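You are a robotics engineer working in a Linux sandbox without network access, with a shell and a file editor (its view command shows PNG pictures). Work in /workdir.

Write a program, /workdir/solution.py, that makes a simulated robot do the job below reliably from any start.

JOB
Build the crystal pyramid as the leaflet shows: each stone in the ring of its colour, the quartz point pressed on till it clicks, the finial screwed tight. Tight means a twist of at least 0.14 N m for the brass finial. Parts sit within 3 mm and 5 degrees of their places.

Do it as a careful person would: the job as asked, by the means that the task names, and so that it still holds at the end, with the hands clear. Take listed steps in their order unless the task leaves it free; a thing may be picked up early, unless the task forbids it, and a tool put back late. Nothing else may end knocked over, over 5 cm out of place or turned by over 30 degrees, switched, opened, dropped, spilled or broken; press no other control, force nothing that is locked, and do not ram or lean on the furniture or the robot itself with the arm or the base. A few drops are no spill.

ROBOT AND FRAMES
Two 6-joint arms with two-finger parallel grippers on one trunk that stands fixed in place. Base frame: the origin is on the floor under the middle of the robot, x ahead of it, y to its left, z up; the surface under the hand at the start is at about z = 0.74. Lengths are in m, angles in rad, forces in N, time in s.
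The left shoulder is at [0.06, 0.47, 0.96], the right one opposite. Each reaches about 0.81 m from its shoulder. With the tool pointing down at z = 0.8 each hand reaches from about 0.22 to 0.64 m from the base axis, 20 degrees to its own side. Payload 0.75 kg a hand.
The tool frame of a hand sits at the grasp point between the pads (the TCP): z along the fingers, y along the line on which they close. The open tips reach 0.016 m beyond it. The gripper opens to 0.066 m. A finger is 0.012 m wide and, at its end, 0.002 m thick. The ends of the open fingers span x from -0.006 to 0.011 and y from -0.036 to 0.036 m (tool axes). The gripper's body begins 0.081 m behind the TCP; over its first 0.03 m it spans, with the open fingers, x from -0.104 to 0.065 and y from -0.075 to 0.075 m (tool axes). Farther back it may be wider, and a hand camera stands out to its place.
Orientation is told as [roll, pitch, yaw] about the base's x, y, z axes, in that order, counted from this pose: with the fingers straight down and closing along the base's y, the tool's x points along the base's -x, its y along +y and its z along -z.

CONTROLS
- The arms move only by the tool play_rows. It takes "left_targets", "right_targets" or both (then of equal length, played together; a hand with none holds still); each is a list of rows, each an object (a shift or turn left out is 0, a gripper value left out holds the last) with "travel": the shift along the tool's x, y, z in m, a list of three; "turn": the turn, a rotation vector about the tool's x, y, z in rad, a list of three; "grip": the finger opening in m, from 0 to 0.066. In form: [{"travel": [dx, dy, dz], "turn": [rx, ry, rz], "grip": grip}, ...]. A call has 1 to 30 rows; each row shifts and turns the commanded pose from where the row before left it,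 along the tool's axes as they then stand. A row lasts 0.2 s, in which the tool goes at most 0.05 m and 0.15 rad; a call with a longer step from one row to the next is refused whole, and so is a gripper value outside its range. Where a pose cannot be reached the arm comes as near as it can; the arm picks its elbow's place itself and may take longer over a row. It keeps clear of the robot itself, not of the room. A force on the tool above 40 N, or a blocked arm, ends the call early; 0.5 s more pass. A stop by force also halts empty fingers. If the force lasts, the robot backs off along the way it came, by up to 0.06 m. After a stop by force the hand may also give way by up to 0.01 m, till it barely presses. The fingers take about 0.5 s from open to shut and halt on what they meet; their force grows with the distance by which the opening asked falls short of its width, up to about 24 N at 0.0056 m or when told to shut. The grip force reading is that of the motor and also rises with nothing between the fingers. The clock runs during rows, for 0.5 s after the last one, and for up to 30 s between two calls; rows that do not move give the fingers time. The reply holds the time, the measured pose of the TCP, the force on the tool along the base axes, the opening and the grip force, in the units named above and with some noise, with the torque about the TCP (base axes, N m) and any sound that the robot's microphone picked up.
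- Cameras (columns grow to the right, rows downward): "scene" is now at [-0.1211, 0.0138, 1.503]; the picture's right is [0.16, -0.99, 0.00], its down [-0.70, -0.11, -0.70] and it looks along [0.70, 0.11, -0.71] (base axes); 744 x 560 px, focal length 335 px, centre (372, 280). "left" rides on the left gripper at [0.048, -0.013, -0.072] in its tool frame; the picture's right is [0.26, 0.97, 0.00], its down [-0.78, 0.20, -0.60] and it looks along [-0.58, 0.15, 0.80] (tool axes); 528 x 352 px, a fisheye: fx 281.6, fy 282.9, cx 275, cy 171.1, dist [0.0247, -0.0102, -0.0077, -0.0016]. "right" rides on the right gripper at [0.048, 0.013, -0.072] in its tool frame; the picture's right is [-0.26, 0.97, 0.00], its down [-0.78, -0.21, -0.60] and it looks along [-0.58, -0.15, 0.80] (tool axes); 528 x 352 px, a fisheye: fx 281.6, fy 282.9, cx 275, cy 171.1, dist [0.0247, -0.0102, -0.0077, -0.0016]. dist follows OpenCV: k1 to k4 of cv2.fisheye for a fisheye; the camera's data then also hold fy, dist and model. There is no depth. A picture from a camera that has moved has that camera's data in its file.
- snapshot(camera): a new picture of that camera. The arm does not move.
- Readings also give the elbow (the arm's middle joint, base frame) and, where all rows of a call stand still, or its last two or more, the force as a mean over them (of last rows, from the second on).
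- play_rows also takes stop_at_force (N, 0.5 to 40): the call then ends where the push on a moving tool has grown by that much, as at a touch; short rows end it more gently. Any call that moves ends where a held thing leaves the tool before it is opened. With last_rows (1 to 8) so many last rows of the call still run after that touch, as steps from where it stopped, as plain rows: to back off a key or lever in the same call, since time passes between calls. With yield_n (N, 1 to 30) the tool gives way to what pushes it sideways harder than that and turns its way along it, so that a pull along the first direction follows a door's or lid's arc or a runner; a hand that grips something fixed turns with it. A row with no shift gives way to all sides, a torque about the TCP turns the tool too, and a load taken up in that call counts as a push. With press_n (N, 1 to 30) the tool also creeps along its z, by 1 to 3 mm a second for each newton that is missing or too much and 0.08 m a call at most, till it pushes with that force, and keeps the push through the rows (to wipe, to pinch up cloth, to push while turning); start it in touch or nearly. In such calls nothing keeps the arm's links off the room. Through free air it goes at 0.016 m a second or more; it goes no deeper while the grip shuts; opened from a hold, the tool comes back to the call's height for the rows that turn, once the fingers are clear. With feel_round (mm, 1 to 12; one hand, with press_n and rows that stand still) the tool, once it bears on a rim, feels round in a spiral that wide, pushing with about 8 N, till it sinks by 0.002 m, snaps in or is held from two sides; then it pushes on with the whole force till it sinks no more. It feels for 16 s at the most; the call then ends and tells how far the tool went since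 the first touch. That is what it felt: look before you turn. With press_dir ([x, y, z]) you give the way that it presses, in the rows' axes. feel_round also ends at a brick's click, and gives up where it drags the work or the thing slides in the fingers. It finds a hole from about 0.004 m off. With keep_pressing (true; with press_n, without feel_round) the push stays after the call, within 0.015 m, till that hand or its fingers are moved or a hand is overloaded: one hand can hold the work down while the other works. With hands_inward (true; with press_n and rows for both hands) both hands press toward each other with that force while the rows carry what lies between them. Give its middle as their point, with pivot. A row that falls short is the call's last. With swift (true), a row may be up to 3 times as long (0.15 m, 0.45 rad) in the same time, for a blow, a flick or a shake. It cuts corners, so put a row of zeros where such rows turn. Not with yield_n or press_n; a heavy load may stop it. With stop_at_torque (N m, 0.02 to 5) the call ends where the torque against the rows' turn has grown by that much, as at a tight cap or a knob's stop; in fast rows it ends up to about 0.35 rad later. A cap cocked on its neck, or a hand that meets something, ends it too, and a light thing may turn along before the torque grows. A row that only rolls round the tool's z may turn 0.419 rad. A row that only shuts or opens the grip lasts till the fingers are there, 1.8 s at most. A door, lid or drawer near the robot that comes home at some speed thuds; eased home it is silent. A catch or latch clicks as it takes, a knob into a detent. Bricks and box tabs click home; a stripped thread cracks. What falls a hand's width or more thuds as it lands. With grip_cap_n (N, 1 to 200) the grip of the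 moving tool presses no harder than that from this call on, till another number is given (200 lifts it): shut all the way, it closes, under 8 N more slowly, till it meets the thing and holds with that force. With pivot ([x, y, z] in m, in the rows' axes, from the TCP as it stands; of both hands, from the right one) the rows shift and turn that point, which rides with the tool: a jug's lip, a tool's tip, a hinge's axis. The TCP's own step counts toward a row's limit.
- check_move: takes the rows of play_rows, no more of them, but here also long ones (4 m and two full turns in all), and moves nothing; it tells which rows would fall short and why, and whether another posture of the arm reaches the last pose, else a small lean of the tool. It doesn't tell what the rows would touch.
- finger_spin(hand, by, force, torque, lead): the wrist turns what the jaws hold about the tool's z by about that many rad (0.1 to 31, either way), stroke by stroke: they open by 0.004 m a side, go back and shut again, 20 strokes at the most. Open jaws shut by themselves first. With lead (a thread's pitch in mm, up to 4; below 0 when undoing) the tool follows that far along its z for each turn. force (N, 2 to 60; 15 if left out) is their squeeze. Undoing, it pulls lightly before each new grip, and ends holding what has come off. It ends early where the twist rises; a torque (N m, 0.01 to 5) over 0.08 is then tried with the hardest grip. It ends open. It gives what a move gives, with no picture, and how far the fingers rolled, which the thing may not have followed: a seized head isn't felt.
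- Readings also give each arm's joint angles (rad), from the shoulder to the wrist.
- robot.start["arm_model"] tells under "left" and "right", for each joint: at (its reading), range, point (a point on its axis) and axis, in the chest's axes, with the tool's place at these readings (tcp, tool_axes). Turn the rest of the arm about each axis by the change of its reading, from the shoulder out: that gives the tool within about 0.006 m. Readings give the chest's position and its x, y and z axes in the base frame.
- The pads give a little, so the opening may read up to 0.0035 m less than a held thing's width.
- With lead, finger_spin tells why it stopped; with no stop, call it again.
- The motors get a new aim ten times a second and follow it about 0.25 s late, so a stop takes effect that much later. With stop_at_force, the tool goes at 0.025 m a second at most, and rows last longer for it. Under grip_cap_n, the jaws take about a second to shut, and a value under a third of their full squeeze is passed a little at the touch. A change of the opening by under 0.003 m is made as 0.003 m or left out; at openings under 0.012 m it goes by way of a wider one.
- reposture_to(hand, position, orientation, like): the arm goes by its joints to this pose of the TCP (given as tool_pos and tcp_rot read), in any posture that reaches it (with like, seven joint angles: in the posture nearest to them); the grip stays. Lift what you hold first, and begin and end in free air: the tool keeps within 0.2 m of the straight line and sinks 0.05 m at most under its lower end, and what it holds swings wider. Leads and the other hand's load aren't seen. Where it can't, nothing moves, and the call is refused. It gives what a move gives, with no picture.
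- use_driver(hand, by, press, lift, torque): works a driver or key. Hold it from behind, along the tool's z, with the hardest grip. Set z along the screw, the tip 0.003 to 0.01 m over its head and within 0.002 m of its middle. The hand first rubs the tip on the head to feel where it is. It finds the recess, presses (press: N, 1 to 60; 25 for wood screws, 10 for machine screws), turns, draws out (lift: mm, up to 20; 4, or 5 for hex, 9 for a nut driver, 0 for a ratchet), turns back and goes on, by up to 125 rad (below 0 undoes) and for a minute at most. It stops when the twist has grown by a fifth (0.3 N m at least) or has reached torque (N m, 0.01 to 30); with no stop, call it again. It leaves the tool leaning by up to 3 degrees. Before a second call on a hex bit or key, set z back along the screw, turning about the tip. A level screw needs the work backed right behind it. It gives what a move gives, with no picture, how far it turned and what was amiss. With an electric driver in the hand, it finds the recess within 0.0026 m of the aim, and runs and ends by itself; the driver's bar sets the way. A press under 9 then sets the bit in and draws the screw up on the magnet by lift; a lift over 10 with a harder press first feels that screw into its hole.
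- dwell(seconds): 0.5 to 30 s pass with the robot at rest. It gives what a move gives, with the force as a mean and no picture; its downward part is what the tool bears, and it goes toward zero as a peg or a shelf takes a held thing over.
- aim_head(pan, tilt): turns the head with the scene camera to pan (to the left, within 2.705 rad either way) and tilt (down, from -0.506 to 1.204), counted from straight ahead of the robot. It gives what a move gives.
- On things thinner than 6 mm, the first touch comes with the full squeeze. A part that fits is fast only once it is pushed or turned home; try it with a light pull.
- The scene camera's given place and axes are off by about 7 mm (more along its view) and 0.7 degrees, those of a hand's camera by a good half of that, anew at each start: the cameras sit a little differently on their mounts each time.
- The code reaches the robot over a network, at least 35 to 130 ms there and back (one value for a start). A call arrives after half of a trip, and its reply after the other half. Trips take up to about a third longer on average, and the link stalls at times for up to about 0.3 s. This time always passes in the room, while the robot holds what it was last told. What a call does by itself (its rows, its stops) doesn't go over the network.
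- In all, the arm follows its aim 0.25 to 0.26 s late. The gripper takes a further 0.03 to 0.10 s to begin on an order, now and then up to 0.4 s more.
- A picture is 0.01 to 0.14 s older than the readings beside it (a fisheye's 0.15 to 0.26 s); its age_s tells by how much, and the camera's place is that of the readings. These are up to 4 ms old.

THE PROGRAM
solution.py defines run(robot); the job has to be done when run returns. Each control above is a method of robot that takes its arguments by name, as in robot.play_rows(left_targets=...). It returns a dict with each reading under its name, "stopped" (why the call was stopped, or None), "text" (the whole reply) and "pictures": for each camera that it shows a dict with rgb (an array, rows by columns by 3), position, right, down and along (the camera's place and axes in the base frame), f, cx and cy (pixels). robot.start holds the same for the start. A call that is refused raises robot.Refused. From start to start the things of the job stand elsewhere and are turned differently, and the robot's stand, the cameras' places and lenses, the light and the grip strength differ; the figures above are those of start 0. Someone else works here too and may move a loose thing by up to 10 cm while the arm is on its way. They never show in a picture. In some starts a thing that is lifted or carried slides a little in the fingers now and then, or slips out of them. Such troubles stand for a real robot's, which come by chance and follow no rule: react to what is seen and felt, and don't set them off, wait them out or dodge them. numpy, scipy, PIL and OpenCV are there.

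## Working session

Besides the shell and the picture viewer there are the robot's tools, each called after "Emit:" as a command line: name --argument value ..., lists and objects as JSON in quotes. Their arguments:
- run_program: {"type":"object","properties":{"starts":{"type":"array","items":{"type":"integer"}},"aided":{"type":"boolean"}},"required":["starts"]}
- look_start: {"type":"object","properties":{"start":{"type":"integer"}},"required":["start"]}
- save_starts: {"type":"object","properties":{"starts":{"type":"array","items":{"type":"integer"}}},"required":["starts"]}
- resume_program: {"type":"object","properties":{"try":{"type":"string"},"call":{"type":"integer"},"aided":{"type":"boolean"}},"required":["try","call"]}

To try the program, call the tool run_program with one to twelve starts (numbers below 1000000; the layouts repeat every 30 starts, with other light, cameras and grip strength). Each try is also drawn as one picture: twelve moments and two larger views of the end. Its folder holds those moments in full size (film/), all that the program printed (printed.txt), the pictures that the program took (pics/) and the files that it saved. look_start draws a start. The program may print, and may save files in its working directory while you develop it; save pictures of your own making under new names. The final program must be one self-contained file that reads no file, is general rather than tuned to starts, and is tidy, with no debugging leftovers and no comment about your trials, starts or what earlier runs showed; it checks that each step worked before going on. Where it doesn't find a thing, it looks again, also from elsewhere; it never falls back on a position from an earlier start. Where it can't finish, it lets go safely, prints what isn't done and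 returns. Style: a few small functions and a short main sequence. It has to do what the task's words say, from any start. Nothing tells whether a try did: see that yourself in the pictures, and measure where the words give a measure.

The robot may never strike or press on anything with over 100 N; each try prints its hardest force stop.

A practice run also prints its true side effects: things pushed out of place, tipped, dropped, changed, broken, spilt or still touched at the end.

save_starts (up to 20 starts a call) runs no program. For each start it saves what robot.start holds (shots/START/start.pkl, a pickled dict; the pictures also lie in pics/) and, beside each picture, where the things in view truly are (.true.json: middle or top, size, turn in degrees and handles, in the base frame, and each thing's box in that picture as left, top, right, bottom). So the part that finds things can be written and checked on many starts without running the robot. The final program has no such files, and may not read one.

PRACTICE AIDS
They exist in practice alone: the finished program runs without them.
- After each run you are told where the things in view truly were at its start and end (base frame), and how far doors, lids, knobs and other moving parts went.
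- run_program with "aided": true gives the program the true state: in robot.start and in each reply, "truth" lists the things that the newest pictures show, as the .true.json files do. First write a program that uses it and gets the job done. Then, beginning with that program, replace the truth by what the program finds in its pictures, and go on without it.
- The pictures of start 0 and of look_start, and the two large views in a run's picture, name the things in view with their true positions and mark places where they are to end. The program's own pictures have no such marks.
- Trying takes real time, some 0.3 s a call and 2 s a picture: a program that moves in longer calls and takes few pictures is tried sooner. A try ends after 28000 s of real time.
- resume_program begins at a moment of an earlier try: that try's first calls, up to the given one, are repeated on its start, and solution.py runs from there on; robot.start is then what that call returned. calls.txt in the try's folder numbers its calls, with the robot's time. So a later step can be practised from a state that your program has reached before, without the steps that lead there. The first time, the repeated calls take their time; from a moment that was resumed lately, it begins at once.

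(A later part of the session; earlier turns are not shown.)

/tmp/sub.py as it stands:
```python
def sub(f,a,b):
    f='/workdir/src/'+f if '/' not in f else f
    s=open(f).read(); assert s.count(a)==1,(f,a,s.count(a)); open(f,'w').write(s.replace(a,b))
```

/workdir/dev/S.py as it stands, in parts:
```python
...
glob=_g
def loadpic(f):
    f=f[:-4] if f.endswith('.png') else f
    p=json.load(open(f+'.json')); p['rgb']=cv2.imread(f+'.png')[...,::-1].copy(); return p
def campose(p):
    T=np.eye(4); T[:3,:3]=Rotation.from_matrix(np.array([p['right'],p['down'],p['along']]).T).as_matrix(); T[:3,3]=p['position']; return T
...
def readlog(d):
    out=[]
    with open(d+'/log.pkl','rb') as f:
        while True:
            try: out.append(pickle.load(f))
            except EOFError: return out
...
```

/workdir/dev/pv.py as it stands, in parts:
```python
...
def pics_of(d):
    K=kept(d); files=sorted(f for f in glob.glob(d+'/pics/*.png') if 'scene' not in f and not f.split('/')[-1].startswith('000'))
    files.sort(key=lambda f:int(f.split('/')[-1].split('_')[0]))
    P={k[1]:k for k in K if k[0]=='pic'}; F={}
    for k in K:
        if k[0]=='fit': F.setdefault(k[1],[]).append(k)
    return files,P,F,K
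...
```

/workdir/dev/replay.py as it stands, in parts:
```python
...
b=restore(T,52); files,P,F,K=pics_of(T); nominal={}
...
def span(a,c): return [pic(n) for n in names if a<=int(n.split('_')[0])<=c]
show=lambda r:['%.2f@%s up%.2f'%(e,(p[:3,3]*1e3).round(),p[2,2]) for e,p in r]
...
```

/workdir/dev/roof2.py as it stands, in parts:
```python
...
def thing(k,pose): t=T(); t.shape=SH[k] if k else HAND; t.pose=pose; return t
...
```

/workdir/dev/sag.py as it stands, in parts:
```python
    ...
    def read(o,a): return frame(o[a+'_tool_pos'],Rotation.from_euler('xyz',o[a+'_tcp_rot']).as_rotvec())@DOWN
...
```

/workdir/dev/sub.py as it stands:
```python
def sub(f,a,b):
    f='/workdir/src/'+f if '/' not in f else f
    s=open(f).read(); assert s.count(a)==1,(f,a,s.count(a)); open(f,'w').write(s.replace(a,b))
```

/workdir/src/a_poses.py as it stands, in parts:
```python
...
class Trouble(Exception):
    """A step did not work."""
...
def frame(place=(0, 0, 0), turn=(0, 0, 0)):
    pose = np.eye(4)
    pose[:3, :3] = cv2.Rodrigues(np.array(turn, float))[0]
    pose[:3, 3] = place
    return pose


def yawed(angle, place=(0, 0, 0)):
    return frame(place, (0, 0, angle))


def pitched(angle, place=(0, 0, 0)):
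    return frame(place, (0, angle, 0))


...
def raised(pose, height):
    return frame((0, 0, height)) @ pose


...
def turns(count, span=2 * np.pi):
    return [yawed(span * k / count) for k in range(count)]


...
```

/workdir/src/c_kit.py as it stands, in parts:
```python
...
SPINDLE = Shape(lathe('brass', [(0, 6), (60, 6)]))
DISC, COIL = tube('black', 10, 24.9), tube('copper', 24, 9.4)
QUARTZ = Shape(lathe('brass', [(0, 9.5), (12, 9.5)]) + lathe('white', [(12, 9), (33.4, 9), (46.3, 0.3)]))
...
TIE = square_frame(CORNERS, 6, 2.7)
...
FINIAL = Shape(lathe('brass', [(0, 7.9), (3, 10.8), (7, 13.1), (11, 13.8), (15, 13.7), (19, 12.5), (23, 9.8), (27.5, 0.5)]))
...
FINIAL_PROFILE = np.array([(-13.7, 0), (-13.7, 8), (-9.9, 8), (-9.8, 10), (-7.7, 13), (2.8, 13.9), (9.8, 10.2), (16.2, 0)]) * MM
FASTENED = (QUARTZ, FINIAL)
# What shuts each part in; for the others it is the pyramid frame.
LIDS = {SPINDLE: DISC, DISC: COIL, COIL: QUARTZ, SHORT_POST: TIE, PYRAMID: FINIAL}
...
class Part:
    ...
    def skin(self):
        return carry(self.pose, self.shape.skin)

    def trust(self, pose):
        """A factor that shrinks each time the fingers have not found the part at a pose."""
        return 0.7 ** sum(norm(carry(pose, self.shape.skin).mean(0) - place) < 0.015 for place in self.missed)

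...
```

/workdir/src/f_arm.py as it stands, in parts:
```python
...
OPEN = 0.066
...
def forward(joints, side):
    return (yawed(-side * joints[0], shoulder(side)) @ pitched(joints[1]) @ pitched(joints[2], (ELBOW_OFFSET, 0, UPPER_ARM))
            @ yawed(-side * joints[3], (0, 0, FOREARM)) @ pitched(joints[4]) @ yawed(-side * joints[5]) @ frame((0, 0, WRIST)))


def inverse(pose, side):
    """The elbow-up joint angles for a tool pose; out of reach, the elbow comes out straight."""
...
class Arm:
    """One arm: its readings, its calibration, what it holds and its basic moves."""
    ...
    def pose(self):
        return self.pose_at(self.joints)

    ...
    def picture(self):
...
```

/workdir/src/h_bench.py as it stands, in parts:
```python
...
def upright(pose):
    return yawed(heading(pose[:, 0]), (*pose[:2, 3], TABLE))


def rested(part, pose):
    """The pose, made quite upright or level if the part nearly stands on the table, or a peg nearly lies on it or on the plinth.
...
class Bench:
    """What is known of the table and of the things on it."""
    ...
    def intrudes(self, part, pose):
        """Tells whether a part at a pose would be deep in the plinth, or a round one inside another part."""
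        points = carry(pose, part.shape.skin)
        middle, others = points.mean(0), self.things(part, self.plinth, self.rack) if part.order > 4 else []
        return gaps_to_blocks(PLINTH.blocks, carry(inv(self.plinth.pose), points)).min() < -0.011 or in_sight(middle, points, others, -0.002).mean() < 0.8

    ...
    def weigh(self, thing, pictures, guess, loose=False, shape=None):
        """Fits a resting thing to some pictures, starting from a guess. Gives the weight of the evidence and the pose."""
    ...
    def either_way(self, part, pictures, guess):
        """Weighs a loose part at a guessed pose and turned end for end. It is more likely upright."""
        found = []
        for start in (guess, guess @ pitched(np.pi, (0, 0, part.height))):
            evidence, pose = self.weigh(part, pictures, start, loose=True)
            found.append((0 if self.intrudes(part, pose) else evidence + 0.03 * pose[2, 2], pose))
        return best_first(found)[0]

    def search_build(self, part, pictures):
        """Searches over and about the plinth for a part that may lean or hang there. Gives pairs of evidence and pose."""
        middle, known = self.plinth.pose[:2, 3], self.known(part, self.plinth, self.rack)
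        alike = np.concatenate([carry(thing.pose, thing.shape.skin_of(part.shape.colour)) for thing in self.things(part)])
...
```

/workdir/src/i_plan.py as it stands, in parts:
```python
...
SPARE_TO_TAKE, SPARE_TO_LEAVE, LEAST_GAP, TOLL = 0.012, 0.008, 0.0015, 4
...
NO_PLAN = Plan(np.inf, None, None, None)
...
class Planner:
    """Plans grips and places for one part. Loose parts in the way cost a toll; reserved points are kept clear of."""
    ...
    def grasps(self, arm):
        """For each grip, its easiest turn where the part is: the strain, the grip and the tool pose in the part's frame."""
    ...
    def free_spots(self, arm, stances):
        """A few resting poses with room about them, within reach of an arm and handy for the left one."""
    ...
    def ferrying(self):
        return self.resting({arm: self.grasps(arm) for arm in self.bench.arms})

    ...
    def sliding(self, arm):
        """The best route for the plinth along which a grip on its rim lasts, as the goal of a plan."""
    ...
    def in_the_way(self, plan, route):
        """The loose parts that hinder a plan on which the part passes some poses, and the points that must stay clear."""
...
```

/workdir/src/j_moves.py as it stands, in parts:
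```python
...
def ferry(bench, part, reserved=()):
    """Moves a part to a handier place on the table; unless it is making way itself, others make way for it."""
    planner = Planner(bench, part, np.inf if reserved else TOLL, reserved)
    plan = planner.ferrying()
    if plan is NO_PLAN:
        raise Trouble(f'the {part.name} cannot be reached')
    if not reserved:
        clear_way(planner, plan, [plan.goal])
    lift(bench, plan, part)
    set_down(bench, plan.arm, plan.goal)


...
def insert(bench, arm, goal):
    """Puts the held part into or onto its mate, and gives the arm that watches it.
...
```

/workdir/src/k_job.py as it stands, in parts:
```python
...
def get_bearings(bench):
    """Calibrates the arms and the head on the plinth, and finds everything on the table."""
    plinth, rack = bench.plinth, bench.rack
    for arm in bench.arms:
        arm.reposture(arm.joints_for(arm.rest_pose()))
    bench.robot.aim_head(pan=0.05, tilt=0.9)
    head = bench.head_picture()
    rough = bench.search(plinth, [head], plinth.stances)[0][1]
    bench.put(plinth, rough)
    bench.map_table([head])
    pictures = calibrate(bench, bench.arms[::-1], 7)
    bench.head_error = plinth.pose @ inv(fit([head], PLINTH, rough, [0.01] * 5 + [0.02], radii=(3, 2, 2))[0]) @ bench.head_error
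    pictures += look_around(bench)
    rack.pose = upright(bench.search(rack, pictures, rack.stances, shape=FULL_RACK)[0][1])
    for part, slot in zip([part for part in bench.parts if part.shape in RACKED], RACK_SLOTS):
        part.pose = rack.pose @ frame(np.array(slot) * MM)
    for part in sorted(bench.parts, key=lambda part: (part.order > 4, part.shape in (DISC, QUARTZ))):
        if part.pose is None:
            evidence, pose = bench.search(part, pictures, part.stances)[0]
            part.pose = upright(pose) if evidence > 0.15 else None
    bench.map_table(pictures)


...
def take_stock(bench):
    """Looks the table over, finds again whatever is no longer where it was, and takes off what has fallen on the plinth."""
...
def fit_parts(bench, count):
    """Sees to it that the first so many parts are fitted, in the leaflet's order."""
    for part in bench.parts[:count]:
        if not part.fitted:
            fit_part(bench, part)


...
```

```bash
cd /workdir; cat src/f_arm.py; cat dev/restore.py
```

```text
# ---------------------------------------------------------------------------------------------- the arms

ELBOW_OFFSET, UPPER_ARM, FOREARM, WRIST, REACH = 0.0595, 0.3001, 0.3001, 0.1998, 0.6025
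JOINT_LOW, JOINT_HIGH = np.array([-2.5, -1.7, 0.3, -2.9, 0.2, -3.0]), np.array([2.5, 1.215, 3.0, 2.9, 2.15, 3.0])
JOINT_PLAY = np.array([0.002, 0.0115, 0.005, 0.0014, 0.0025, 0.0014])
JOINT_SAG = np.array([0, 0.018, 0.012, 0, 0, 0])
JOINT_STIFFNESS = np.array([120, 220, 180, 50, 130, 10])
DECK_FRONT, DECK_TOP = 0.18, 0.845
OPEN = 0.066


def shoulder(side):
    return np.array([0.06, 0.47 * side, 0.96])


def forward(joints, side):
    return (yawed(-side * joints[0], shoulder(side)) @ pitched(joints[1]) @ pitched(joints[2], (ELBOW_OFFSET, 0, UPPER_ARM))
            @ yawed(-side * joints[3], (0, 0, FOREARM)) @ pitched(joints[4]) @ yawed(-side * joints[5]) @ frame((0, 0, WRIST)))


def inverse(pose, side):
    """The elbow-up joint angles for a tool pose; out of reach, the elbow comes out straight."""
    wrist = pose[:3, 3] - WRIST * pose[:3, 2] - shoulder(side)
    upper, crook = np.hypot(ELBOW_OFFSET, UPPER_ARM), np.arctan2(ELBOW_OFFSET, UPPER_ARM)
    bend = np.arccos(np.clip((wrist @ wrist - upper ** 2 - FOREARM ** 2) / (2 * upper * FOREARM), -1, 1))
    lift = np.arctan2(norm(wrist[:2]), wrist[2]) - np.arctan2(FOREARM * np.sin(bend), upper + FOREARM * np.cos(bend))
    hand = (yawed(heading(wrist)) @ pitched(lift + bend))[:3, :3].T @ pose[:3, :3]
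    return np.array([-side * heading(wrist), lift - crook, bend + crook, -side * heading(hand[:, 2]),
                     np.arccos(np.clip(hand[2, 2], -1, 1)), -side * np.arctan2(hand[2, 1], -hand[2, 0])])


class Arm:
    """One arm: its readings, its calibration, what it holds and its basic moves."""
    shape = HAND

    def __init__(self, robot, name):
        self.robot, self.name, self.side = robot, name, 1 if name == 'left' else -1
        self.offsets, self.base, self.tool = np.zeros(6), np.eye(4), np.eye(4)
        self.mount, self.lens, self.mat, self.left_bound = MOUNTS[self.side], MOUNTS[self.side], None, 0.62
        self.load, self.hold, self.first_hold, self.heard = None, None, None, ''
        self.note(robot.start)
        self.sent, self.taut, self.adrift = self.joints, np.zeros(6), True

    def note(self, reply):
        read = frame(reply[self.name + '_tool_pos'], Rotation.from_euler('xyz', reply[self.name + '_tcp_rot']).as_rotvec())
        self.joints, self.opening, self.reply = inverse(read @ DOWN, self.side), reply[self.name + '_width'], reply
        self.heard += str(reply.get('heard') or '')
        if self.load:
            self.load.pose = self.pose @ self.hold

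    @property
    def pose(self):
        return self.pose_at(self.joints)

    def pose_at(self, joints):
        return self.base @ forward(joints + self.offsets, self.side) @ self.tool

    def joints_for(self, pose):
        return inverse(inv(self.base) @ pose @ inv(self.tool), self.side) - self.offsets

    def room(self, joints):
        """The hand's gap to the robot's deck, as the controller reckons it, and to the furniture at the table's left end."""
        read = carry(forward(joints, self.side), HAND.skin)
        deck = np.maximum(read[:, 0] - DECK_FRONT, read[:, 2] - DECK_TOP).min()
        return min(deck, self.left_bound - carry(self.pose_at(joints), HAND.skin)[:, 1].max())

    def slack(self, pose):
        """How far the arm would be from its limits at a pose, in radians; below zero it is out of reach."""
        joints = self.joints_for(pose)
        slack = min((joints - JOINT_LOW).min(), (JOINT_HIGH - joints).min(), joints[2] + self.offsets[2] - JOINT_LOW[2])
        return slack if slack < 0 else min(slack, 18 * self.room(joints))

    def within_reach(self, pose):
        """The pose, drawn in towards the shoulder as far as need be."""
        wrist = carry(inv(self.base) @ pose, np.array([0, 0, -WRIST])) - shoulder(self.side)
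        excess = norm(wrist[:2]) - max(REACH ** 2 - wrist[2] ** 2, 0) ** 0.5
        return frame(-max(excess, 0) * unit(wrist * (1, 1, 0))) @ pose

    def bearing(self, place):
        return heading(place[:2] - shoulder(self.side)[:2])

    def rest_pose(self):
        place = np.array([0.28, 0.47 * self.side, 1.05])
        return pointing(self.bearing(place), 0, place)

    def rows(self, path):
        poses = [forward(joints, self.side) for joints in [self.sent, *path]]
        for before, after in zip(poses, poses[1:]):
            step = screw(inv(before) @ after)
            count = int(max(norm(step[:3]) / 0.048, norm(step[3:]) / 0.145)) + 1
            for k in range(count):
                travel = frame(turn=-step[3:] * k / count)[:3, :3] @ step[:3] / count
                yield {'travel': travel.tolist(), 'turn': (step[3:] / count).tolist()}

    def play(self, path, grip=None, **options):
        """Sends the arm through a list of joint angles, a row each. Gives the reason if it was stopped."""
        rows, stopped = list(self.rows(path)), None
        if grip is not None:
            rows[0]['grip'] = float(np.clip(grip, 0, OPEN))
        while rows and not stopped:
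            self.note(self.robot.play_rows(**{self.name + '_targets': rows[:30]}, **options))
            rows, stopped = rows[30:], self.reply['stopped'] or next((key for key in self.reply if 'out of reach' in key), None)
        self.sent, self.adrift = self.joints if stopped else path[-1], self.adrift or bool(stopped)
        if self.load and self.opening < 0.4 * self.load.width:
            lost, self.load = self.load, None
            lost.pose, lost.seated = lost.pose if lost.shape is PLINTH else None, False
            raise Trouble(f'the {lost.name} has slipped out of the fingers')
        return stopped

    def steer(self, path, grip=None, **options):
        """Follows a list of tool poses from where the arm is, taking up each joint's play where it turns back.

        Tells whether it met something; that is a trouble unless the options ask to stop at a force.
        """
        commands, last, command = [], self.joints, self.sent
        for goal in (self.joints_for(self.within_reach(pose)) for pose in path):
            taut = np.clip(self.taut + (goal - last) / 0.002, -1, 1)
            command = command + goal - last + (taut - self.taut) * JOINT_PLAY
            commands.append(command)
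            self.taut, last = taut, goal
        stopped = self.play(commands, grip, **options)
        if stopped and not options:
            raise Trouble(stopped)
        return bool(stopped)

    def glide(self, goal, grip=None):
        self.steer(between(self.pose, goal, 0.012), grip)

    def plumb(self, goal, step=0.02, **options):
        """Goes straight down or up to a pose, slowing towards the end; what is amiss sideways is put right at once."""
        height = self.pose[2, 3] - goal[2, 3]
        count = int(1.5 * abs(height) / step) + 1
        return self.steer([raised(goal, height * (1 - np.sin(np.pi / 2 * (k + 1) / count))) for k in range(count)], **options)

    def touch(self, goal, force=8):
        """Goes gently down towards a pose, and tells whether it met something on the way."""
        return self.plumb(goal, 0.004, stop_at_force=force)

    def feel(self):
        """Feels round for a hole under the held part."""
        self.play([self.sent], press_n=8, press_dir=(-self.pose[2, :3]).tolist(), feel_round=4)
        self.reposture(self.joints)

    def push(self, force, wobble):
        """Pushes straight down while circling a little. The soft arm has to be aimed slantwise for that, the way it gives."""
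        slopes = np.array([(self.pose_at(self.joints + 1e-6 * joint) - self.pose)[:3, 3] for joint in np.eye(6)])
        gives, start = unit(1e12 * slopes.T @ (slopes[:, 2] / JOINT_STIFFNESS)), self.pose_at(self.sent)
        shifts = np.r_[np.zeros((14, 3)), ring(wobble, 14), np.zeros((2, 3))] if wobble else np.zeros((18, 3))
        self.play([self.joints_for(frame(shift) @ start) for shift in shifts],
                  press_n=float(min(force * gives[2], 30)), press_dir=(-gives @ self.pose[:3, :3]).tolist())
        self.reposture(self.joints)

    def roll(self, wrist, **options):
        """Turns the last joint alone to an angle, counted anticlockwise from above. Gives the reason if it was stopped."""
        turn = wrist * self.side - self.sent[5]
        return self.play(np.linspace(self.sent, self.sent + (0, 0, 0, 0, 0, turn), int(abs(turn) / 0.143) + 2)[1:], **options)

    def grip(self, opening):
        self.play([self.sent], opening)

    def arc(self, start, end):
        """Joint angles on the way between two sets of them, with no sag under the straight line."""
        first, last = forward(start, self.side), forward(end, self.side)
        count = int(max(norm(last[:3, 3] - first[:3, 3]) / 0.028, np.abs(end - start).max() / 0.09)) + 2
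        for share in (1 - np.cos(np.pi * np.arange(1, count + 1) / count)) / 2:
            pose = forward(start + share * (end - start), self.side)
            lifted = inverse(raised(pose, max(first[2, 3] + share * (last[2, 3] - first[2, 3]) - pose[2, 3], 0)), self.side)
            yield lifted if lifted[2] > JOINT_LOW[2] else start + share * (end - start)

    def sweep(self, goal, grip=None):
        """Moves by the joints to a pose in free air."""
        if self.slack(goal) < -0.03:
            raise Trouble('a pose is out of reach')
        end = self.joints_for(goal) - JOINT_SAG
        if self.adrift:
            self.reposture(self.joints)
        self.taut = np.clip(self.taut + (end - self.sent) / 0.01, -1, 1)
        stopped = self.play(list(self.arc(self.sent, end)), grip)
        if stopped:
            raise Trouble(stopped)

    def reposture(self, joints):
        """Goes to some joint angles as an absolute aim, after which the commanded pose is known again."""
        pose = forward(joints, self.side)
        self.note(self.robot.reposture_to(hand=self.name, position=pose[:3, 3].tolist(), like=np.insert(joints, 2, 0).tolist(),
                                          orientation=Rotation.from_matrix((pose @ DOWN)[:3, :3]).as_euler('xyz').tolist()))
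        self.sent, self.adrift = joints, False

    def picture(self):
        picture = Picture(self.robot.snapshot(camera=self.name)['pictures'][self.name], self.pose @ self.lens, self.mount, self.opening)
        picture.joints = self.joints
        if self.mat is not None:
            picture.classify(self.mat)
        return picture


import sys; sys.path.insert(0,'/workdir/dev')
from S import *
import dry
def restore(d,call):
    K=[k for k in kept(d) if k[0]=='state']; k=[k for k in K if k[1]<=call][-1]; st=k[4]; print(k[1:4])
    r=dry.R(); r.start=readlog(d)[0][3]; b=Bench(r); b.__dict__.update(st['bench'])
    for a,x in zip(b.arms,st['arms']): a.__dict__.update(x)
    for p,x in zip([b.plinth,b.rack]+b.parts,st['parts']):
        p.__dict__.update(x)
        if 'seated' not in x: p.seated=p.fitted
    return b
if __name__=='__main__':
    b=restore('/workdir/runs/015_start92',454)
    p=[p for p in b.parts if not p.fitted][0]; print(p.name, inv(b.plinth.pose)@p.pose*1e3, b.plinth.pose[:3,3])
    P=Planner(b,p); arm=b.arms[0]; sp=P.space(arm,SPARE_TO_TAKE)
    names=['clutter']+[t.name for t in b.things(p)]+['table']
    for extra,grip in P.grips(arm):
        best=[]
        for t in turns(24):
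            pose=p.pose@t@grip
            if abs(pose[2,1])>0.35 or pose[2,2]>-0.5: continue
            g=sp.gaps_on_the_way(pose); best.append((round(g.min()*1e3,1),names[g.argmin()],round(arm.slack(pose),2)))
        print(round(np.degrees(np.arcsin(-grip[2,0]))),round(extra,1),best)
    dry.topview(b,out='/tmp/v.png')
```

```bash
cd /workdir; cat dev/S.py | head -30; cat > /tmp/t202.py <<'E'
import sys; sys.path.insert(0,'/workdir/dev')
from replay import *
import S
G=take_stock.__globals__
disc=b.parts[1]; wide=span(77,97); close=span(99,104); 
print([p.name if hasattr(p,'name') else 'scene' for p in span(73,129)])
E
python3 /tmp/t202.py 2>&1 | tail -20; sed -n '72,124p' runs/023_start202/calls.txt | tr '\n' ';'
```

```text
import glob as _g, pickle, json, sys, time
for _f in sorted(_g.glob('/workdir/src/*.py')): exec(compile(open(_f).read(),_f,'exec'))
np.set_printoptions(precision=2,suppress=True,linewidth=200)
glob=_g
def loadpic(f):
    f=f[:-4] if f.endswith('.png') else f
    p=json.load(open(f+'.json')); p['rgb']=cv2.imread(f+'.png')[...,::-1].copy(); return p
def campose(p):
    T=np.eye(4); T[:3,:3]=Rotation.from_matrix(np.array([p['right'],p['down'],p['along']]).T).as_matrix(); T[:3,3]=p['position']; return T
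def draw(pic,items,box=None,scale=3,others=(),gamma=1):
    im=cv2.resize((255*(pic.rgb[...,::-1]/255.)**gamma).astype('u1'),None,fx=scale,fy=scale,interpolation=cv2.INTER_CUBIC); allp=[]
    for shape,pose in items:
        P,uv,nr,b=outline(pic,shape,pose,others); allp.append(uv)
        for (u,v),k in zip((uv+.5)*scale-.5,b): cv2.circle(im,(int(round(u)),int(round(v))),0 if scale<3 else 1,(255,255,0) if k else (0,255,0),-1)
    if box:
        uv=np.concatenate(allp); c=(uv.min(0)+uv.max(0))/2*scale if len(uv) else np.array([0.,0]); im=cv2.getRectSubPix(im,(box,box),tuple(np.round(c)))
    return im
def grid(ims,out,cols=4):
    h=max(i.shape[0] for i in ims); w=max(i.shape[1] for i in ims); M=np.zeros((-(-len(ims)//cols)*h,cols*w,3),'u1')
    for k,im in enumerate(ims): M[k//cols*h:k//cols*h+im.shape[0],k%cols*w:k%cols*w+im.shape[1]]=im
    cv2.imwrite(out,M)
def readlog(d):
    out=[]
    with open(d+'/log.pkl','rb') as f:
        while True:
            try: out.append(pickle.load(f))
            except EOFError: return out
def kept(d):
    out=[]
    with open(d+'/keep.pkl','rb') as f:
(52, 'fit_part', 'spindle')
['073_left', '077_left', '079_left', '081_left', '084_left', '088_right', '090_right', '092_right', '095_right', 'scene', '099_left', '101_left', '104_left', '108_left', '110_left', '112_left', '117_left', '119_left', '123_left', '125_left', '127_left', '129_left']
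72 199.3 s play_rows;73 199.4 s snapshot;74 203.1 s play_rows;75 203.2 s snapshot;76 207.8 s play_rows;77 207.9 s snapshot;78 213.6 s play_rows;79 213.7 s snapshot;80 218.4 s play_rows;81 218.5 s snapshot;82 221.8 s play_rows;83 221.9 s snapshot;84 237.4 s play_rows;85 238.8 s play_rows;86 238.9 s snapshot;87 241.5 s play_rows;88 241.6 s snapshot;89 246.5 s play_rows;90 246.6 s snapshot;91 260.7 s play_rows;92 261.9 s play_rows;93 262.8 s play_rows;94 262.9 s snapshot;95 268.0 s play_rows;96 268.1 s snapshot;97 270.1 s play_rows;98 275.6 s play_rows;99 275.7 s snapshot;100 281.4 s play_rows;101 281.6 s snapshot;102 284.2 s play_rows;103 284.3 s snapshot;104 287.8 s play_rows;105 287.9 s snapshot;106 292.5 s play_rows;107 298.0 s play_rows;108 298.1 s snapshot;109 304.0 s play_rows;110 304.1 s snapshot;111 306.9 s play_rows;112 307.0 s snapshot;113 310.7 s play_rows;114 310.8 s snapshot;115 315.4 s play_rows;116 315.5 s snapshot;117 321.2 s play_rows;118 321.3 s snapshot;119 326.0 s play_rows;120 326.1 s snapshot;121 329.4 s play_rows;122 329.5 s snapshot;123 346.6 s play_rows;124 348.0 s play_rows;
```

```bash
cd /workdir; cat > /tmp/t202.py <<'E'
import sys; sys.path.insert(0,'/workdir/dev')
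from replay import *
G=take_stock.__globals__
disc=b.parts[1]; disc.shunned.append(np.eye(4))
queue=[span(99,104),span(108,112),span(117,119)]
G['look_around']=lambda bench: span(77,97)
def la(bench,thing,count):
    print('look_at',thing.name,count,show([(0,thing.pose)])); return queue.pop(0)
G['look_at']=la
take_stock(b)
for p in [b.plinth,b.rack]+b.parts[:4]: print(p.name,show([(0,p.pose)]))
planner=Planner(b,b.plinth,TOLL); plan=planner.sliding(b.arms[0]); route=plan.goal
print('route',plan.cost,(route[0][:2,3]*1e3).round(),(route[7][:2,3]*1e3).round(),(route[-1][:2,3]*1e3).round())
parts,res=planner.in_the_way(plan,route[3:]); print([p.name for p in parts])
for p in parts:
    pl=Planner(b,p,np.inf,res); f=pl.ferrying()
    print(p.name,f.cost,[len(pl.grasps(a)) for a in b.arms],[len(pl.free_spots(a,turns(1))) for a in b.arms], None if f.arm is None else (f.goal[:2,3]*1e3).round())
E
python3 /tmp/t202.py 2>&1 | tail -20
```

```text
(52, 'fit_part', 'spindle')
look_at plinth 3 ['0.00@[388.  14. 740.] up1.00']
look_at disc 3 ['0.00@[388.  14. 766.] up1.00']
look_at disc 2 ['0.00@[310. 174. 741.] up1.00']
plinth ['0.00@[388.  14. 740.] up1.00']
rack ['0.00@[482. 209. 740.] up1.00']
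spindle ['0.00@[482. 209. 746.] up1.00']
disc ['0.00@[311. 174. 740.] up1.00']
coil ['0.00@[362. 216. 740.] up1.00']
quartz point ['0.00@[252.  57. 740.] up1.00']
route 0.4577727990371002 [388.  14.] [363.  41.] [338.  67.]
['disc', 'quartz point']
disc 2.0934580659443536 [10, 1] [6, 6] [339. 311.]
quartz point 2.240878555501258 [9, 9] [6, 6] [339. 287.]
```

```bash
cd /workdir; cat > dev/replay2.py <<'E'
# replays the pictures of a clean run (only up to the first grip) through the current source
import sys; sys.path.insert(0,'/workdir/dev')
from restore import *
from pv import *
T='/workdir/runs/024_start202'; D='/workdir/runs/023_start202'
files,P,F,K=pics_of(T); nominal={}
for n,k in P.items(): nominal[k[3]]=inv(forward(k[8],k[3]))@campose(loadpic(files[n-1]))
names=sorted(f.split('/')[-1][:-4] for f in glob.glob(D+'/pics/*.png'))[3:]
G=take_stock.__globals__
class R:
    start=readlog(T)[0][3]; Refused=RuntimeError
    def aim_head(self,**k): pass
    def snapshot(self,camera):
        n=names.pop(0); assert camera in n,(n,camera); R.last=n
        return {'pictures':{camera:loadpic(D+'/pics/'+n)}}
def lf(bench,arm,pose):
    d=loadpic(D+'/pics/'+names[0]); arm.joints=inverse(campose(d)@inv(nominal[arm.side]),arm.side); arm.opening=OPEN
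    print(names[0],'%.0f'%(norm(arm.pose[:3,3]-pose[:3,3])*1e3),end='; ')
    return arm.picture()
G['look_from']=lf; G['park']=lambda *a:None; Arm.reposture=lambda *a:None
show=lambda r:['%.2f@%s up%.2f'%(e,(p[:3,3]*1e3).round(1),p[2,2]) for e,p in r]
b=Bench(R()); get_bearings(b); print()
try: fit_parts(b,1)
except Trouble as t: print(t)
take_stock(b); print()
for p in [b.plinth,b.rack]+b.parts[:4]: print(p.name,show([(0,p.pose)]))
planner=Planner(b,b.plinth,TOLL); plan=planner.sliding(b.arms[0]); route=plan.goal
print('route',plan.cost,(route[0][:2,3]*1e3).round(),(route[7][:2,3]*1e3).round(),(route[-1][:2,3]*1e3).round())
parts,res=planner.in_the_way(plan,route[3:]); print([p.name for p in parts])
for p in parts:
    pl=Planner(b,p,np.inf,res); f=pl.ferrying()
    print(p.name,f.cost,[len(pl.grasps(a)) for a in b.arms],[len(pl.free_spots(a,turns(1))) for a in b.arms], None if f.arm is None else (f.goal[:2,3]*1e3).round())
E
timeout 550 python3 dev/replay2.py 2>&1 | tail -20 | cut -c1-900
```

```text
007_right 10; 009_right 5; 012_right 4; 014_right 6; 017_right 3; 019_right 5; 022_right 5; 027_left 4; 029_left 6; 032_left 7; 034_left 5; 037_left 6; 039_left 4; 042_left 6; 045_left 6; 047_left 5; 050_left 6; 052_left 5; 057_right 6; 060_right 5; 062_right 4; 065_right 5; 
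073_left 1; the disc is not where it was
077_left 4; 079_left 5; 081_left 6; 084_left 4; 088_right 7; 090_right 5; 092_right 4; 095_right 7; 099_left 9; 101_left 5; 104_left 4; 108_left 3; 110_left 5; 112_left 7; 117_left 1; 119_left 5; 
plinth ['0.00@[388.   13.9 740. ] up1.00']
rack ['0.00@[482.9 207.7 740. ] up1.00']
spindle ['0.00@[482.9 207.7 746. ] up1.00']
disc ['0.00@[310.3 173.8 740. ] up1.00']
coil ['0.00@[363.7 215.1 740. ] up1.00']
quartz point ['0.00@[252.5  56.5 740. ] up1.00']
route 0.4521007683483952 [388.  14.] [363.  41.] [338.  67.]
['disc', 'quartz point']
disc 2.100222515032712 [10, 1] [6, 6] [339. 311.]
quartz point 2.232677778673887 [9, 9] [6, 6] [339. 276.]
```

```bash
cd /workdir; cat >> dev/replay2.py <<'E'
import traceback
try: fit_parts(b,1)
except BaseException: print(traceback.format_exc()[-900:])
pickle.dump([[p.pose for p in [b.plinth,b.rack]+b.parts],b.clutter,b.mat],open('/tmp/st202.pkl','wb'))
E
timeout 550 python3 dev/replay2.py 2>&1 | tail -22 | cut -c1-300; diff runs/023_start202/solution.py old/final8.py && echo same; diff -r src old/src8 && echo srcsame
```

```text
route 0.4521007683483952 [388.  14.] [363.  41.] [338.  67.]
['disc', 'quartz point']
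disc 2.100222515032712 [10, 1] [6, 6] [339. 311.]
quartz point 2.232677778673887 [9, 9] [6, 6] [339. 276.]
123_left 407; ft(bench, plan, part)
    ~~~~^^^^^^^^^^^^^^^^^^^
  File "/workdir/src/j_moves.py", line 119, in lift
    pick(bench, plan.arm, part, plan.grasp)
    ~~~~^^^^^^^^^^^^^^^^^^^^^^^^^^^^^^^^^^^
  File "/workdir/src/j_moves.py", line 101, in pick
    arm.glide(raised(goal, arm.pose[2, 3] - goal[2, 3]), part.width + SPARE_TO_TAKE)
    ~~~~~~~~~^^^^^^^^^^^^^^^^^^^^^^^^^^^^^^^^^^^^^^^^^^^^^^^^^^^^^^^^^^^^^^^^^^^^^^^
  File "/workdir/src/f_arm.py", line 127, in glide
    self.steer(between(self.pose, goal, 0.012), grip)
    ~~~~~~~~~~^^^^^^^^^^^^^^^^^^^^^^^^^^^^^^^^^^^^^^^
  File "/workdir/src/f_arm.py", line 121, in steer
    stopped = self.play(commands, grip, **options)
  File "/workdir/src/f_arm.py", line 101, in play
    self.note(self.robot.play_rows(**{self.name + '_targets': rows[:30]}, **options))
              ^^^^^^^^^^^^^^^^^^^^
AttributeError: 'R' object has no attribute 'play_rows'

same
srcsame
```

```bash
cd /workdir; python3 - <<'E'
s=open('dev/replay2.py').read()
s=s[:s.index('take_stock(b); print()')]
s+='''
ew=Bench.either_way; calls=[]
def spy(self,part,pictures,guess):
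    r=ew(self,part,pictures,guess); calls.append((pictures,guess,r)); return r
Bench.either_way=spy
take_stock(b); print(); disc=b.parts[1]
for ps,g,r in calls: print(len(ps),show([(0,g)]),show([r]))
ps,g,r=calls[-1]; rng=np.random.default_rng(0); disc.pose=g
for k in range(10):
    g2=g@frame(rng.normal(0,0.0004,3),rng.normal(0,0.01,3))@yawed(rng.uniform(0,6.3))
    print(show([b.weigh(disc,ps,s,loose=True) for s in (g2,g2@pitched(np.pi,(0,0,disc.height)))]))
good=b.parts[1].pose=rested(disc,r[1])
for pose in (good,good@pitched(np.pi,(0,0,disc.height)),raised(good,-0.0031),raised(good,0.0031),good@pitched(0.21)):
    disc.pose=pose
    planner=Planner(b,b.plinth,TOLL); plan=planner.sliding(b.arms[0]); route=plan.goal
    parts,res=planner.in_the_way(plan,route[3:])
    pl=Planner(b,disc,np.inf,res); print(show([(0,pose)]),pl.ferrying().cost,[len(pl.grasps(a)) for a in b.arms])
'''
open('/tmp/r3.py','w').write(s)
E
timeout 570 python3 /tmp/r3.py 2>&1 | tail -22 | cut -c1-300
```

```text
073_left 1; the disc is not where it was
077_left 4; 079_left 5; 081_left 6; 084_left 4; 088_right 7; 090_right 5; 092_right 4; 095_right 7; 099_left 9; 101_left 5; 104_left 4; 108_left 3; 110_left 5; 112_left 7; 117_left 1; 119_left 5; 
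12 ['0.00@[199.2 191.8 891. ] up-0.13'] ['0.11@[194.1 198.  890.4] up0.10']
12 ['0.00@[198.4 183.  890.8] up-0.17'] ['0.13@[195.7 183.  887.7] up0.06']
12 ['0.00@[196.7 176.  886.5] up-0.13'] ['0.13@[195.5 181.3 887.8] up0.07']
12 ['0.00@[196.4  44.4 882.2] up0.17'] ['0.18@[194.8  37.1 893.6] up-0.36']
2 ['0.00@[308.2 173.3 740.8] up1.00'] ['0.79@[310.3 173.8 739.2] up1.00']
['0.77@[310.2 173.9 739.3] up1.00', '0.84@[310.3 173.8 749.3] up-1.00']
['0.76@[310.3 173.8 739.2] up1.00', '0.84@[310.3 173.7 749.2] up-1.00']
['0.76@[310.3 173.8 739.2] up1.00', '0.82@[310.3 173.8 749.3] up-1.00']
['0.76@[310.3 173.8 739.2] up1.00', '0.75@[310.3 173.7 749.2] up-1.00']
['0.76@[310.3 173.8 739.2] up1.00', '0.82@[310.3 173.7 749.2] up-1.00']
['0.74@[310.3 173.8 739.2] up1.00', '0.75@[310.4 173.6 749.1] up-1.00']
['0.76@[310.3 173.8 739.2] up1.00', '0.82@[310.3 173.7 749.2] up-1.00']
['0.77@[310.3 173.8 739.2] up1.00', '0.75@[310.3 173.7 749.2] up-1.00']
['0.77@[310.3 173.8 739.2] up1.00', '0.82@[310.3 173.7 749.2] up-1.00']
['0.76@[310.2 173.8 739.2] up1.00', '0.84@[310.4 173.6 749.1] up-1.00']
['0.00@[310.3 173.8 740. ] up1.00'] 2.100222515032712 [10, 1]
['0.00@[310.3 173.8 748.3] up-1.00'] inf [0, 0]
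['0.00@[310.3 173.8 736.9] up1.00'] 2.152527233124639 [10, 1]
['0.00@[310.3 173.8 743.1] up1.00'] 2.0724833995598093 [10, 2]
['0.00@[310.3 173.8 740. ] up0.98'] 2.2400525277148597 [10, 0]
```

```bash
cd /workdir; grep -h "has moved\|not where it was" runs/01[5789]_*/printed.txt runs/02[03]_*/printed.txt | sort | uniq -c | sort -rn | head -30; grep -l "has moved\|not where it was" runs/01[5789]_*/printed.txt runs/02[03]_*/printed.txt | while read f; do echo "$(dirname $f | sed 's/runs.//'): $(grep -m3 'Trouble' $f | sed 's/Trouble: the //' | tr '\n' ' ' | cut -c1-150)"; done
```

```text
     10 Trouble: the plinth is not where it was.
      7 Trouble: the quartz point is not where it was.
      3 Trouble: the coil has moved.
      3 Trouble: the blue stone has moved.
      2 Trouble: the tie frame has moved.
      2 Trouble: the tall post is not where it was.
      2 Trouble: the pink stone has moved.
      2 Trouble: the green stone has moved.
      1 Trouble: the tall post has moved.
      1 Trouble: the purple stone has moved.
      1 Trouble: the plinth has moved.
      1 Trouble: the finial has moved.
      1 Trouble: the disc is not where it was.
      1 Trouble: the disc has moved.
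      1 Trouble: the coil is not where it was.
      1 Trouble: the blue stone is not where it was.
015_start106: quartz point does not click. quartz point is not where it was. Trouble: there is no free way. 
015_start91: blue stone has moved. quartz point does not click. Trouble: stopped in row 2 (left hand): the force on the tool passed its limit at 47 N (the readings
017_start124: plinth is not where it was. Trouble: left hand out of reach, approached as far as the arm can. Trouble: left hand out of reach, approached as far as t
017_start127: coil has moved. tall post has moved. tall post is not to be seen. 
017_start130: disc has moved. 
017_start135: pink stone has slipped out of the fingers. quartz point is not where it was. green stone has slipped out of the fingers. 
018_start124: purple stone has slipped out of the fingers. purple stone sits askew in the fingers. green stone sits askew in the fingers. 
018_start127: purple stone sits askew in the fingers. tie frame has slipped out of the fingers. tie frame has moved. 
018_start141: coil has moved. 
018_start142: quartz point is not where it was. 
018_start143: green stone has moved. quartz point is not to be seen. plinth is not where it was. 
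018_start146: tie frame has moved. 
018_start149: quartz point is not where it was. tie frame has slipped out of the fingers. plinth is not where it was. 
018_start154: place of the quartz point is out of reach. pink stone has slipped out of the fingers. green stone has moved. 
018_start157: pink stone has moved. pyramid frame is not in the fingers. 
019_start139: coil has moved. coil is not in the fingers. coil is not in the fingers. 
019_start149: purple stone has moved. tie frame has slipped out of the fingers. 
019_start181: tall post sits askew in the fingers. blue stone has moved. tie frame has slipped out of the fingers. 
019_start185: blue stone has moved. purple stone is not in the fingers. purple stone is not in the fingers. 
020_start193: plinth has moved. plinth does not show clearly. 
020_start194: pink stone has moved. 
020_start195: disc cannot be gripped again. short post is not to be seen. plinth is not where it was. 
020_start197: coil has slipped out of the fingers. place of the coil is out of reach. blue stone has slipped out of the fingers. 
023_start198: purple stone has slipped out of the fingers. plinth does not show clearly. pyramid frame has slipped out of the fingers. 
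023_start200: finial has moved. 
023_start202: disc is not where it was. disc cannot be reached. disc cannot be reached. 
023_start206: pink stone has slipped out of the fingers. plinth is not where it was. finial has slipped out of the fingers. 
```

```bash
cd /workdir; cat src/e_survey.py; sed -n 1,235p src/d_vision.py | grep -n "^def \|^class " 
```

```text
def spill(pictures, shape, pose, mouth):
    """The share of a stone's colour about the mouth of its pocket that neither the ring nor the stone at a pose accounts for."""
    stray, total = 0, 50
    for picture in pictures:
        own = cv2.morphologyEx(picture.like([shape.colour]), cv2.MORPH_OPEN, np.ones((3, 3))) > 0.5
        own &= picture.silhouette(mouth + np.r_[ring(0.03, 12), ring(0.03, 12) + (0, 0, 0.035)])
        due = picture.silhouette(carry(pose, 1.06 * shape.rims[:, :3])) | picture.silhouette(mouth + ring(0.0165, 24))
        stray, total = stray + (own & ~due).sum(), total + own.sum()
    return stray / total


def fit_colour(pictures, shape, guess, spread, mouth, known):
    """Lays a stone on its colour near its pocket, where the ring would mislead a fit to edges. Gives the share covered and the pose."""
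    middle, views, total = frame(shape.skin.mean(0)), [], 50
    for picture in pictures:
        own, (pocket, inlay) = picture.like([shape.colour]), (picture.silhouette(mouth + ring(radius, 24)) for radius in (0.0102, 0.0162))
        views.append((picture, (own - (1 - own) * picture.free_pixels(known)) * (pocket | ~inlay)))
        total += views[-1][1][picture.silhouette(carry(guess @ middle, 2 * (shape.skin - middle[:3, 3])))].clip(0).sum()

    def moved(change):
        return guess @ middle @ frame(*(change * spread).reshape(2, 3)) @ inv(middle)

    def share(pose):
        points = np.maximum(carry(pose, shape.rims[::3, :3]), (-1, -1, mouth[2]))
        return sum(weights[picture.silhouette(points)].sum() for picture, weights in views) / total

    best = differential_evolution(lambda change: 0.004 * change @ change - share(moved(change)), [(-2, 2)] * 6,
                                  maxiter=40, popsize=5, tol=0, polish=False, seed=0, x0=np.zeros(6))
    return share(moved(best.x)), moved(best.x)


class Survey:
    """The colours that several pictures show over a patch of the table, layer by layer.

    Where known points lie in a picture nothing counts; if those alike in colour are given, the colour counts beside them.
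    """
    CELL = 0.002

    def __init__(self, pictures, low, high, known=(), alike=None):
        counts = np.ceil((np.array(high) - low) / self.CELL / 4).astype(int)
        self.grid = low + self.CELL * np.indices(4 * counts).transpose(1, 2, 0)
        self.coarse = self.grid[::4, ::4] + 1.5 * self.CELL
        self.views = [(picture, picture.free_pixels(known), picture.free_pixels(known if alike is None else alike)) for picture in pictures]
        self.layers = {}

    def layer(self, level, names):
        """At one height, the mean likeness to some colour classes, and where anything was seen."""
        if (level, names) not in self.layers:
            points = np.dstack([self.coarse, np.full(self.coarse.shape[:2], TABLE + 0.005 * level)])
            total = np.zeros(self.grid.shape, 'f4')
            for picture, free, distinct in self.views:
                own = picture.like(names) * distinct
                where = np.dstack([picture.project(points), 1 / norm(points - picture.pose[:3, 3], axis=2).clip(0.15)]).astype('f4')
                u, v, nearness = cv2.split(cv2.resize(where, None, fx=4, fy=4))
                total += cv2.remap(np.dstack([own, np.maximum(own, free)]), u, v, cv2.INTER_LINEAR) * nearness[..., None]
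            self.layers[level, names] = total / (total[..., 1:] + 1)
        return self.layers[level, names]

    def gather(self, probes, doubt):
        """For each cell, the mean likeness at probes (classes, place) set about it; unseen ones count against it by the doubt."""
        sums = np.zeros(self.grid.shape, 'f4')
        for names, place in probes:
            shifts = [round(x / self.CELL) for x in place[:2]]
            target = tuple(slice(max(-k, 0), max(n - max(k, 0), 0)) for k, n in zip(shifts, sums.shape))
            source = tuple(slice(max(k, 0), max(n + min(k, 0), 0)) for k, n in zip(shifts, sums.shape))
            sums[target] += self.layer(round(place[2] / 0.005), names)[source]
        return sums[..., 0] / (sums[..., 1] + doubt * (len(probes) - sums[..., 1]))

    def search(self, shape, stances, count=1):
        """The likeliest places of a thing in one of the stances on the table, as pairs of score and pose."""
        best, choice = np.zeros(self.grid.shape[:2], 'f4'), np.zeros(self.grid.shape[:2], int)
        for number, stance in enumerate(stances):
            own = self.gather([(BLENDS.get(colour, (colour,)), carry(stance, place)) for colour, place in shape.spots], 0.8)
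            around = self.gather([(('mat', 'wood'), place) for place in halo(carry(stance, shape.skin))], 0.3)
            score = cv2.GaussianBlur(own * (0.1 + around), (0, 0), 1)
            choice[score > best] = number
            best = np.maximum(best, score)
        for _ in range(count):
            cell = np.unravel_index(best.argmax(), best.shape)
            yield best[cell], frame((*self.grid[cell], TABLE)) @ stances[choice[cell]]
            best[norm(self.grid - self.grid[cell], axis=2) < 0.025] = 0

    def volume(self, colour):
        """How much more than its surroundings each little cube over the patch has a colour in all pictures."""
        layers = np.stack([self.layer(level, (colour,)) for level in np.arange(0, 0.2, self.CELL) / 0.005], 2)
        agreed = (layers[..., 0] / (10 - 9 * layers[..., 1])) ** 3
        return np.maximum(agreed - gaussian_filter(agreed, 6), 0)

    def roam(self, shape, count):
        """The likeliest poses of a thing that may lie anyhow: random poses are bred while the volume comes into focus."""
        volume, spots = self.volume(shape.colour), np.array([place for own, place in shape.spots if own == shape.colour]) / self.CELL
        random, odds, middle = np.random.default_rng(0), volume.ravel().astype(float) + 1e-12, spots.mean(0)
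        spins = Rotation.from_quat(random.normal(size=(200000, 4)))
        places = np.array(np.unravel_index(random.choice(volume.size, len(spins), p=odds / odds.sum()), volume.shape)).T
        places = places - spins.apply(random.choice(spots - middle, len(spins)))

        def scores(blur):
            blurred, batches = gaussian_filter(volume, blur) ** 0.5, zip(np.array_split(spins.as_matrix(), 20), np.array_split(places, 20))
            return np.concatenate([map_coordinates(blurred, (turn @ (spots - middle).T + place[..., None]).swapaxes(0, 1), order=0).mean(1)
                                   for turn, place in batches])

        kept, litter = np.argsort(-scores(2))[:400], np.linspace(0, 1, 30)[:, None]
        for blur in np.geomspace(2, 0.5, 14):
            jolts = (blur * litter * random.normal(size=(len(kept), len(litter), 6))).reshape(-1, 6)
            places = places[kept.repeat(len(litter))] + jolts[:, :3]
            spins = Rotation.from_rotvec(1.5 * jolts[:, 3:] / norm(spots - middle, axis=1).max()) * spins[kept.repeat(len(litter))]
            merits = scores(blur)
            kept = merits.reshape(len(kept), -1).argmax(1) + len(litter) * np.arange(len(kept))
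        for _ in range(count):
            best = kept[merits[kept].argmax()]
            yield merits[best], frame((places[best] - spins[best].apply(middle)) * self.CELL + (*self.grid[0, 0], TABLE), spins[best].as_rotvec())
            merits[norm(places - places[best], axis=1) < 4] = 0


def halo(points):
    """Places on the table just clear of the footprint of some points."""
    (x0, y0), (x1, y1) = points[:, :2].min(0) - 0.012, points[:, :2].max(0) + 0.012
    places = slab_points(x0, x1, y0, y1, 0)
    gaps = KDTree(points[:, :2]).query(places[:, :2])[0]
    places = places[(gaps > 0.006) & (gaps < 0.014)]
    return places[np.random.RandomState(0).permutation(len(places))[:28]]


23:def sample(image, pixels):
30:def in_sight(eye, points, others, margin=0.001):
38:class Picture:
107:def mat_colour(pictures):
116:def outline(picture, shape, pose, others):
133:def find_edges(picture, pixels, normals, radius, favour=1.0):
147:def colour_steps(picture, shape, pixels, normals, bounds, radius):
155:def edge_equations(picture, shape, pose, others, radius):
163:def fit(pictures, shape, prior, spread, others=(), radii=(6, 4, 3, 2, 2), about=np.eye(4)):
185:def support(pictures, shape, pose, others):
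196:def challenge(favourite, margin, pictures, shape, starts, spread, others, pivot):
204:def finial_misfits(picture, middle, axes, others):
225:def colour_match(pictures, shape, pose, others=()):
```

```bash
cd /workdir; python3 - <<'E'
import sys; sys.path.insert(0,'dev')
from sub import sub
sub('c_kit.py','''FASTENED = (QUARTZ, FINIAL)
''','''FASTENED, ALIKE_AT_BOTH_ENDS = (QUARTZ, FINIAL), (SPINDLE, DISC, COIL, TIE)
''')
sub('c_kit.py','''        """A factor that shrinks each time the fingers have not found the part at a pose."""''','''        """A factor that shrinks each time the part could not be taken at a pose."""''')
sub('h_bench.py','''        """Weighs a loose part at a guessed pose and turned end for end. It is more likely upright."""
        found = []
        for start in (guess, guess @ pitched(np.pi, (0, 0, part.height))):
            evidence, pose = self.weigh(part, pictures, start, loose=True)
            found.append((0 if self.intrudes(part, pose) else evidence + 0.03 * pose[2, 2], pose))
''','''        """Weighs a loose part at a guessed pose and turned end for end.

        It is more likely upright and does not stand on its point; if both ends are alike, the higher one is its top.
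        """
        found = []
        for start in (guess, guess @ pitched(np.pi, (0, 0, part.height))):
            if start[2, 2] > (-0.1 if part.shape in ALIKE_AT_BOTH_ENDS else -0.9):
                evidence, pose = self.weigh(part, pictures, start, loose=True)
                found.append((0 if self.intrudes(part, pose) else evidence + 0.03 * pose[2, 2], pose))
''')
sub('j_moves.py','''    if plan is NO_PLAN:
        raise Trouble(f'the {part.name} cannot be reached')
''','''    if plan is NO_PLAN:
        part.missed.append(part.skin.mean(0))
        raise Trouble(f'the {part.name} cannot be reached')
''')
E
diff -r src old/src8 | head -60; grep -n "height" src/*.py | grep -v "^src/[abd]" | cut -c1-170
```

```text
diff -r src/c_kit.py old/src8/c_kit.py
51c51
< FASTENED, ALIKE_AT_BOTH_ENDS = (QUARTZ, FINIAL), (SPINDLE, DISC, COIL, TIE)
---
> FASTENED = (QUARTZ, FINIAL)
91c91
<         """A factor that shrinks each time the part could not be taken at a pose."""
---
>         """A factor that shrinks each time the fingers have not found the part at a pose."""
diff -r src/h_bench.py old/src8/h_bench.py
139,142c139
<         """Weighs a loose part at a guessed pose and turned end for end.
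< 
<         It is more likely upright and does not stand on its point; if both ends are alike, the higher one is its top.
<         """
---
>         """Weighs a loose part at a guessed pose and turned end for end. It is more likely upright."""
145,147c142,143
<             if start[2, 2] > (-0.1 if part.shape in ALIKE_AT_BOTH_ENDS else -0.9):
<                 evidence, pose = self.weigh(part, pictures, start, loose=True)
<                 found.append((0 if self.intrudes(part, pose) else evidence + 0.03 * pose[2, 2], pose))
---
>             evidence, pose = self.weigh(part, pictures, start, loose=True)
>             found.append((0 if self.intrudes(part, pose) else evidence + 0.03 * pose[2, 2], pose))
diff -r src/j_moves.py old/src8/j_moves.py
170d169
<         part.missed.append(part.skin.mean(0))
src/c_kit.py:14:def square_frame(places, bar_height, bar_radius, more=()):
src/c_kit.py:17:    ends = [np.array([x, y, bar_height]) for x, y, _ in places]
src/c_kit.py:22:def tube(colour, height, radius):
src/c_kit.py:24:    return Shape(lathe(colour, [(0, radius), (height, radius)]), [circle(np.array([0, 0, height]), 6.6, 16)],
src/c_kit.py:25:                 [(colour, place + (0, 0, level)) for level in range(4, height, 8) for place in wall])
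src/c_kit.py:82:        self.height = shape.skin[:, 2].max()
src/c_kit.py:96:        on_side = pitched(-np.pi / 2, (self.height / 2, 0, self.shape.solids[:, 6:].max()))
src/e_survey.py:47:        """At one height, the mean likeness to some colour classes, and where anything was seen."""
src/f_arm.py:131:        height = self.pose[2, 3] - goal[2, 3]
src/f_arm.py:132:        count = int(1.5 * abs(height) / step) + 1
src/f_arm.py:133:        return self.steer([raised(goal, height * (1 - np.sin(np.pi / 2 * (k + 1) / count))) for k in range(count)], **options)
src/g_calib.py:25:def views_of(arm, target, heights):
src/g_calib.py:26:    """Tool poses at some heights whose camera shows the target clear of the fingers, the easiest first."""
src/g_calib.py:28:    for swing, tilt, lean, height in itertools.product((-1.1, -0.6, 0, 0.6, 1.1), (0, 0.25, 0.5, 0.75), (-0.25, 0, 0.25), heights):
src/g_calib.py:31:        pose[:3, 3] = target - eye + ray * (height + eye[2] - target[2]) / ray[2]
src/h_bench.py:26:    middle = carry(pose, np.array([0, 0, part.height / 2]))
src/h_bench.py:144:        for start in (guess, guess @ pitched(np.pi, (0, 0, part.height))):
src/i_plan.py:27:        """How awkward it is to come down to a pose from some height: tight, tilted or at the end of the reach."""
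src/i_plan.py:43:        self.reserved = [points[points[:, 2] < TABLE + part.height + 0.02] for points in reserved]
src/j_moves.py:46:def clear_views(bench, arm, target, heights):
src/j_moves.py:48:    return [view for view in views_of(arm, target, heights) if min(space.gaps(view).min(), arm.room(arm.joints_for(view))) > 0.025]
src/j_moves.py:64:    for arm, height in itertools.product(bench.arms[::1 if target[1] > -0.05 else -1], (0.08, 0.12, 0.17, 0.22)):
src/j_moves.py:65:        views = clear_views(bench, arm, target, (target[2] + height + (0.08 if thing.shape.blocks else 0),))
src/j_moves.py:219:    height = arm.pose[2, 3] - home[2, 3]
src/j_moves.py:220:    if 0.003 < height < depth - 0.003 and arm.load.shape is not FINIAL and not is_stone:
src/j_moves.py:221:        arm.touch(raised(arm.pose, -height - 0.005), 12)
```

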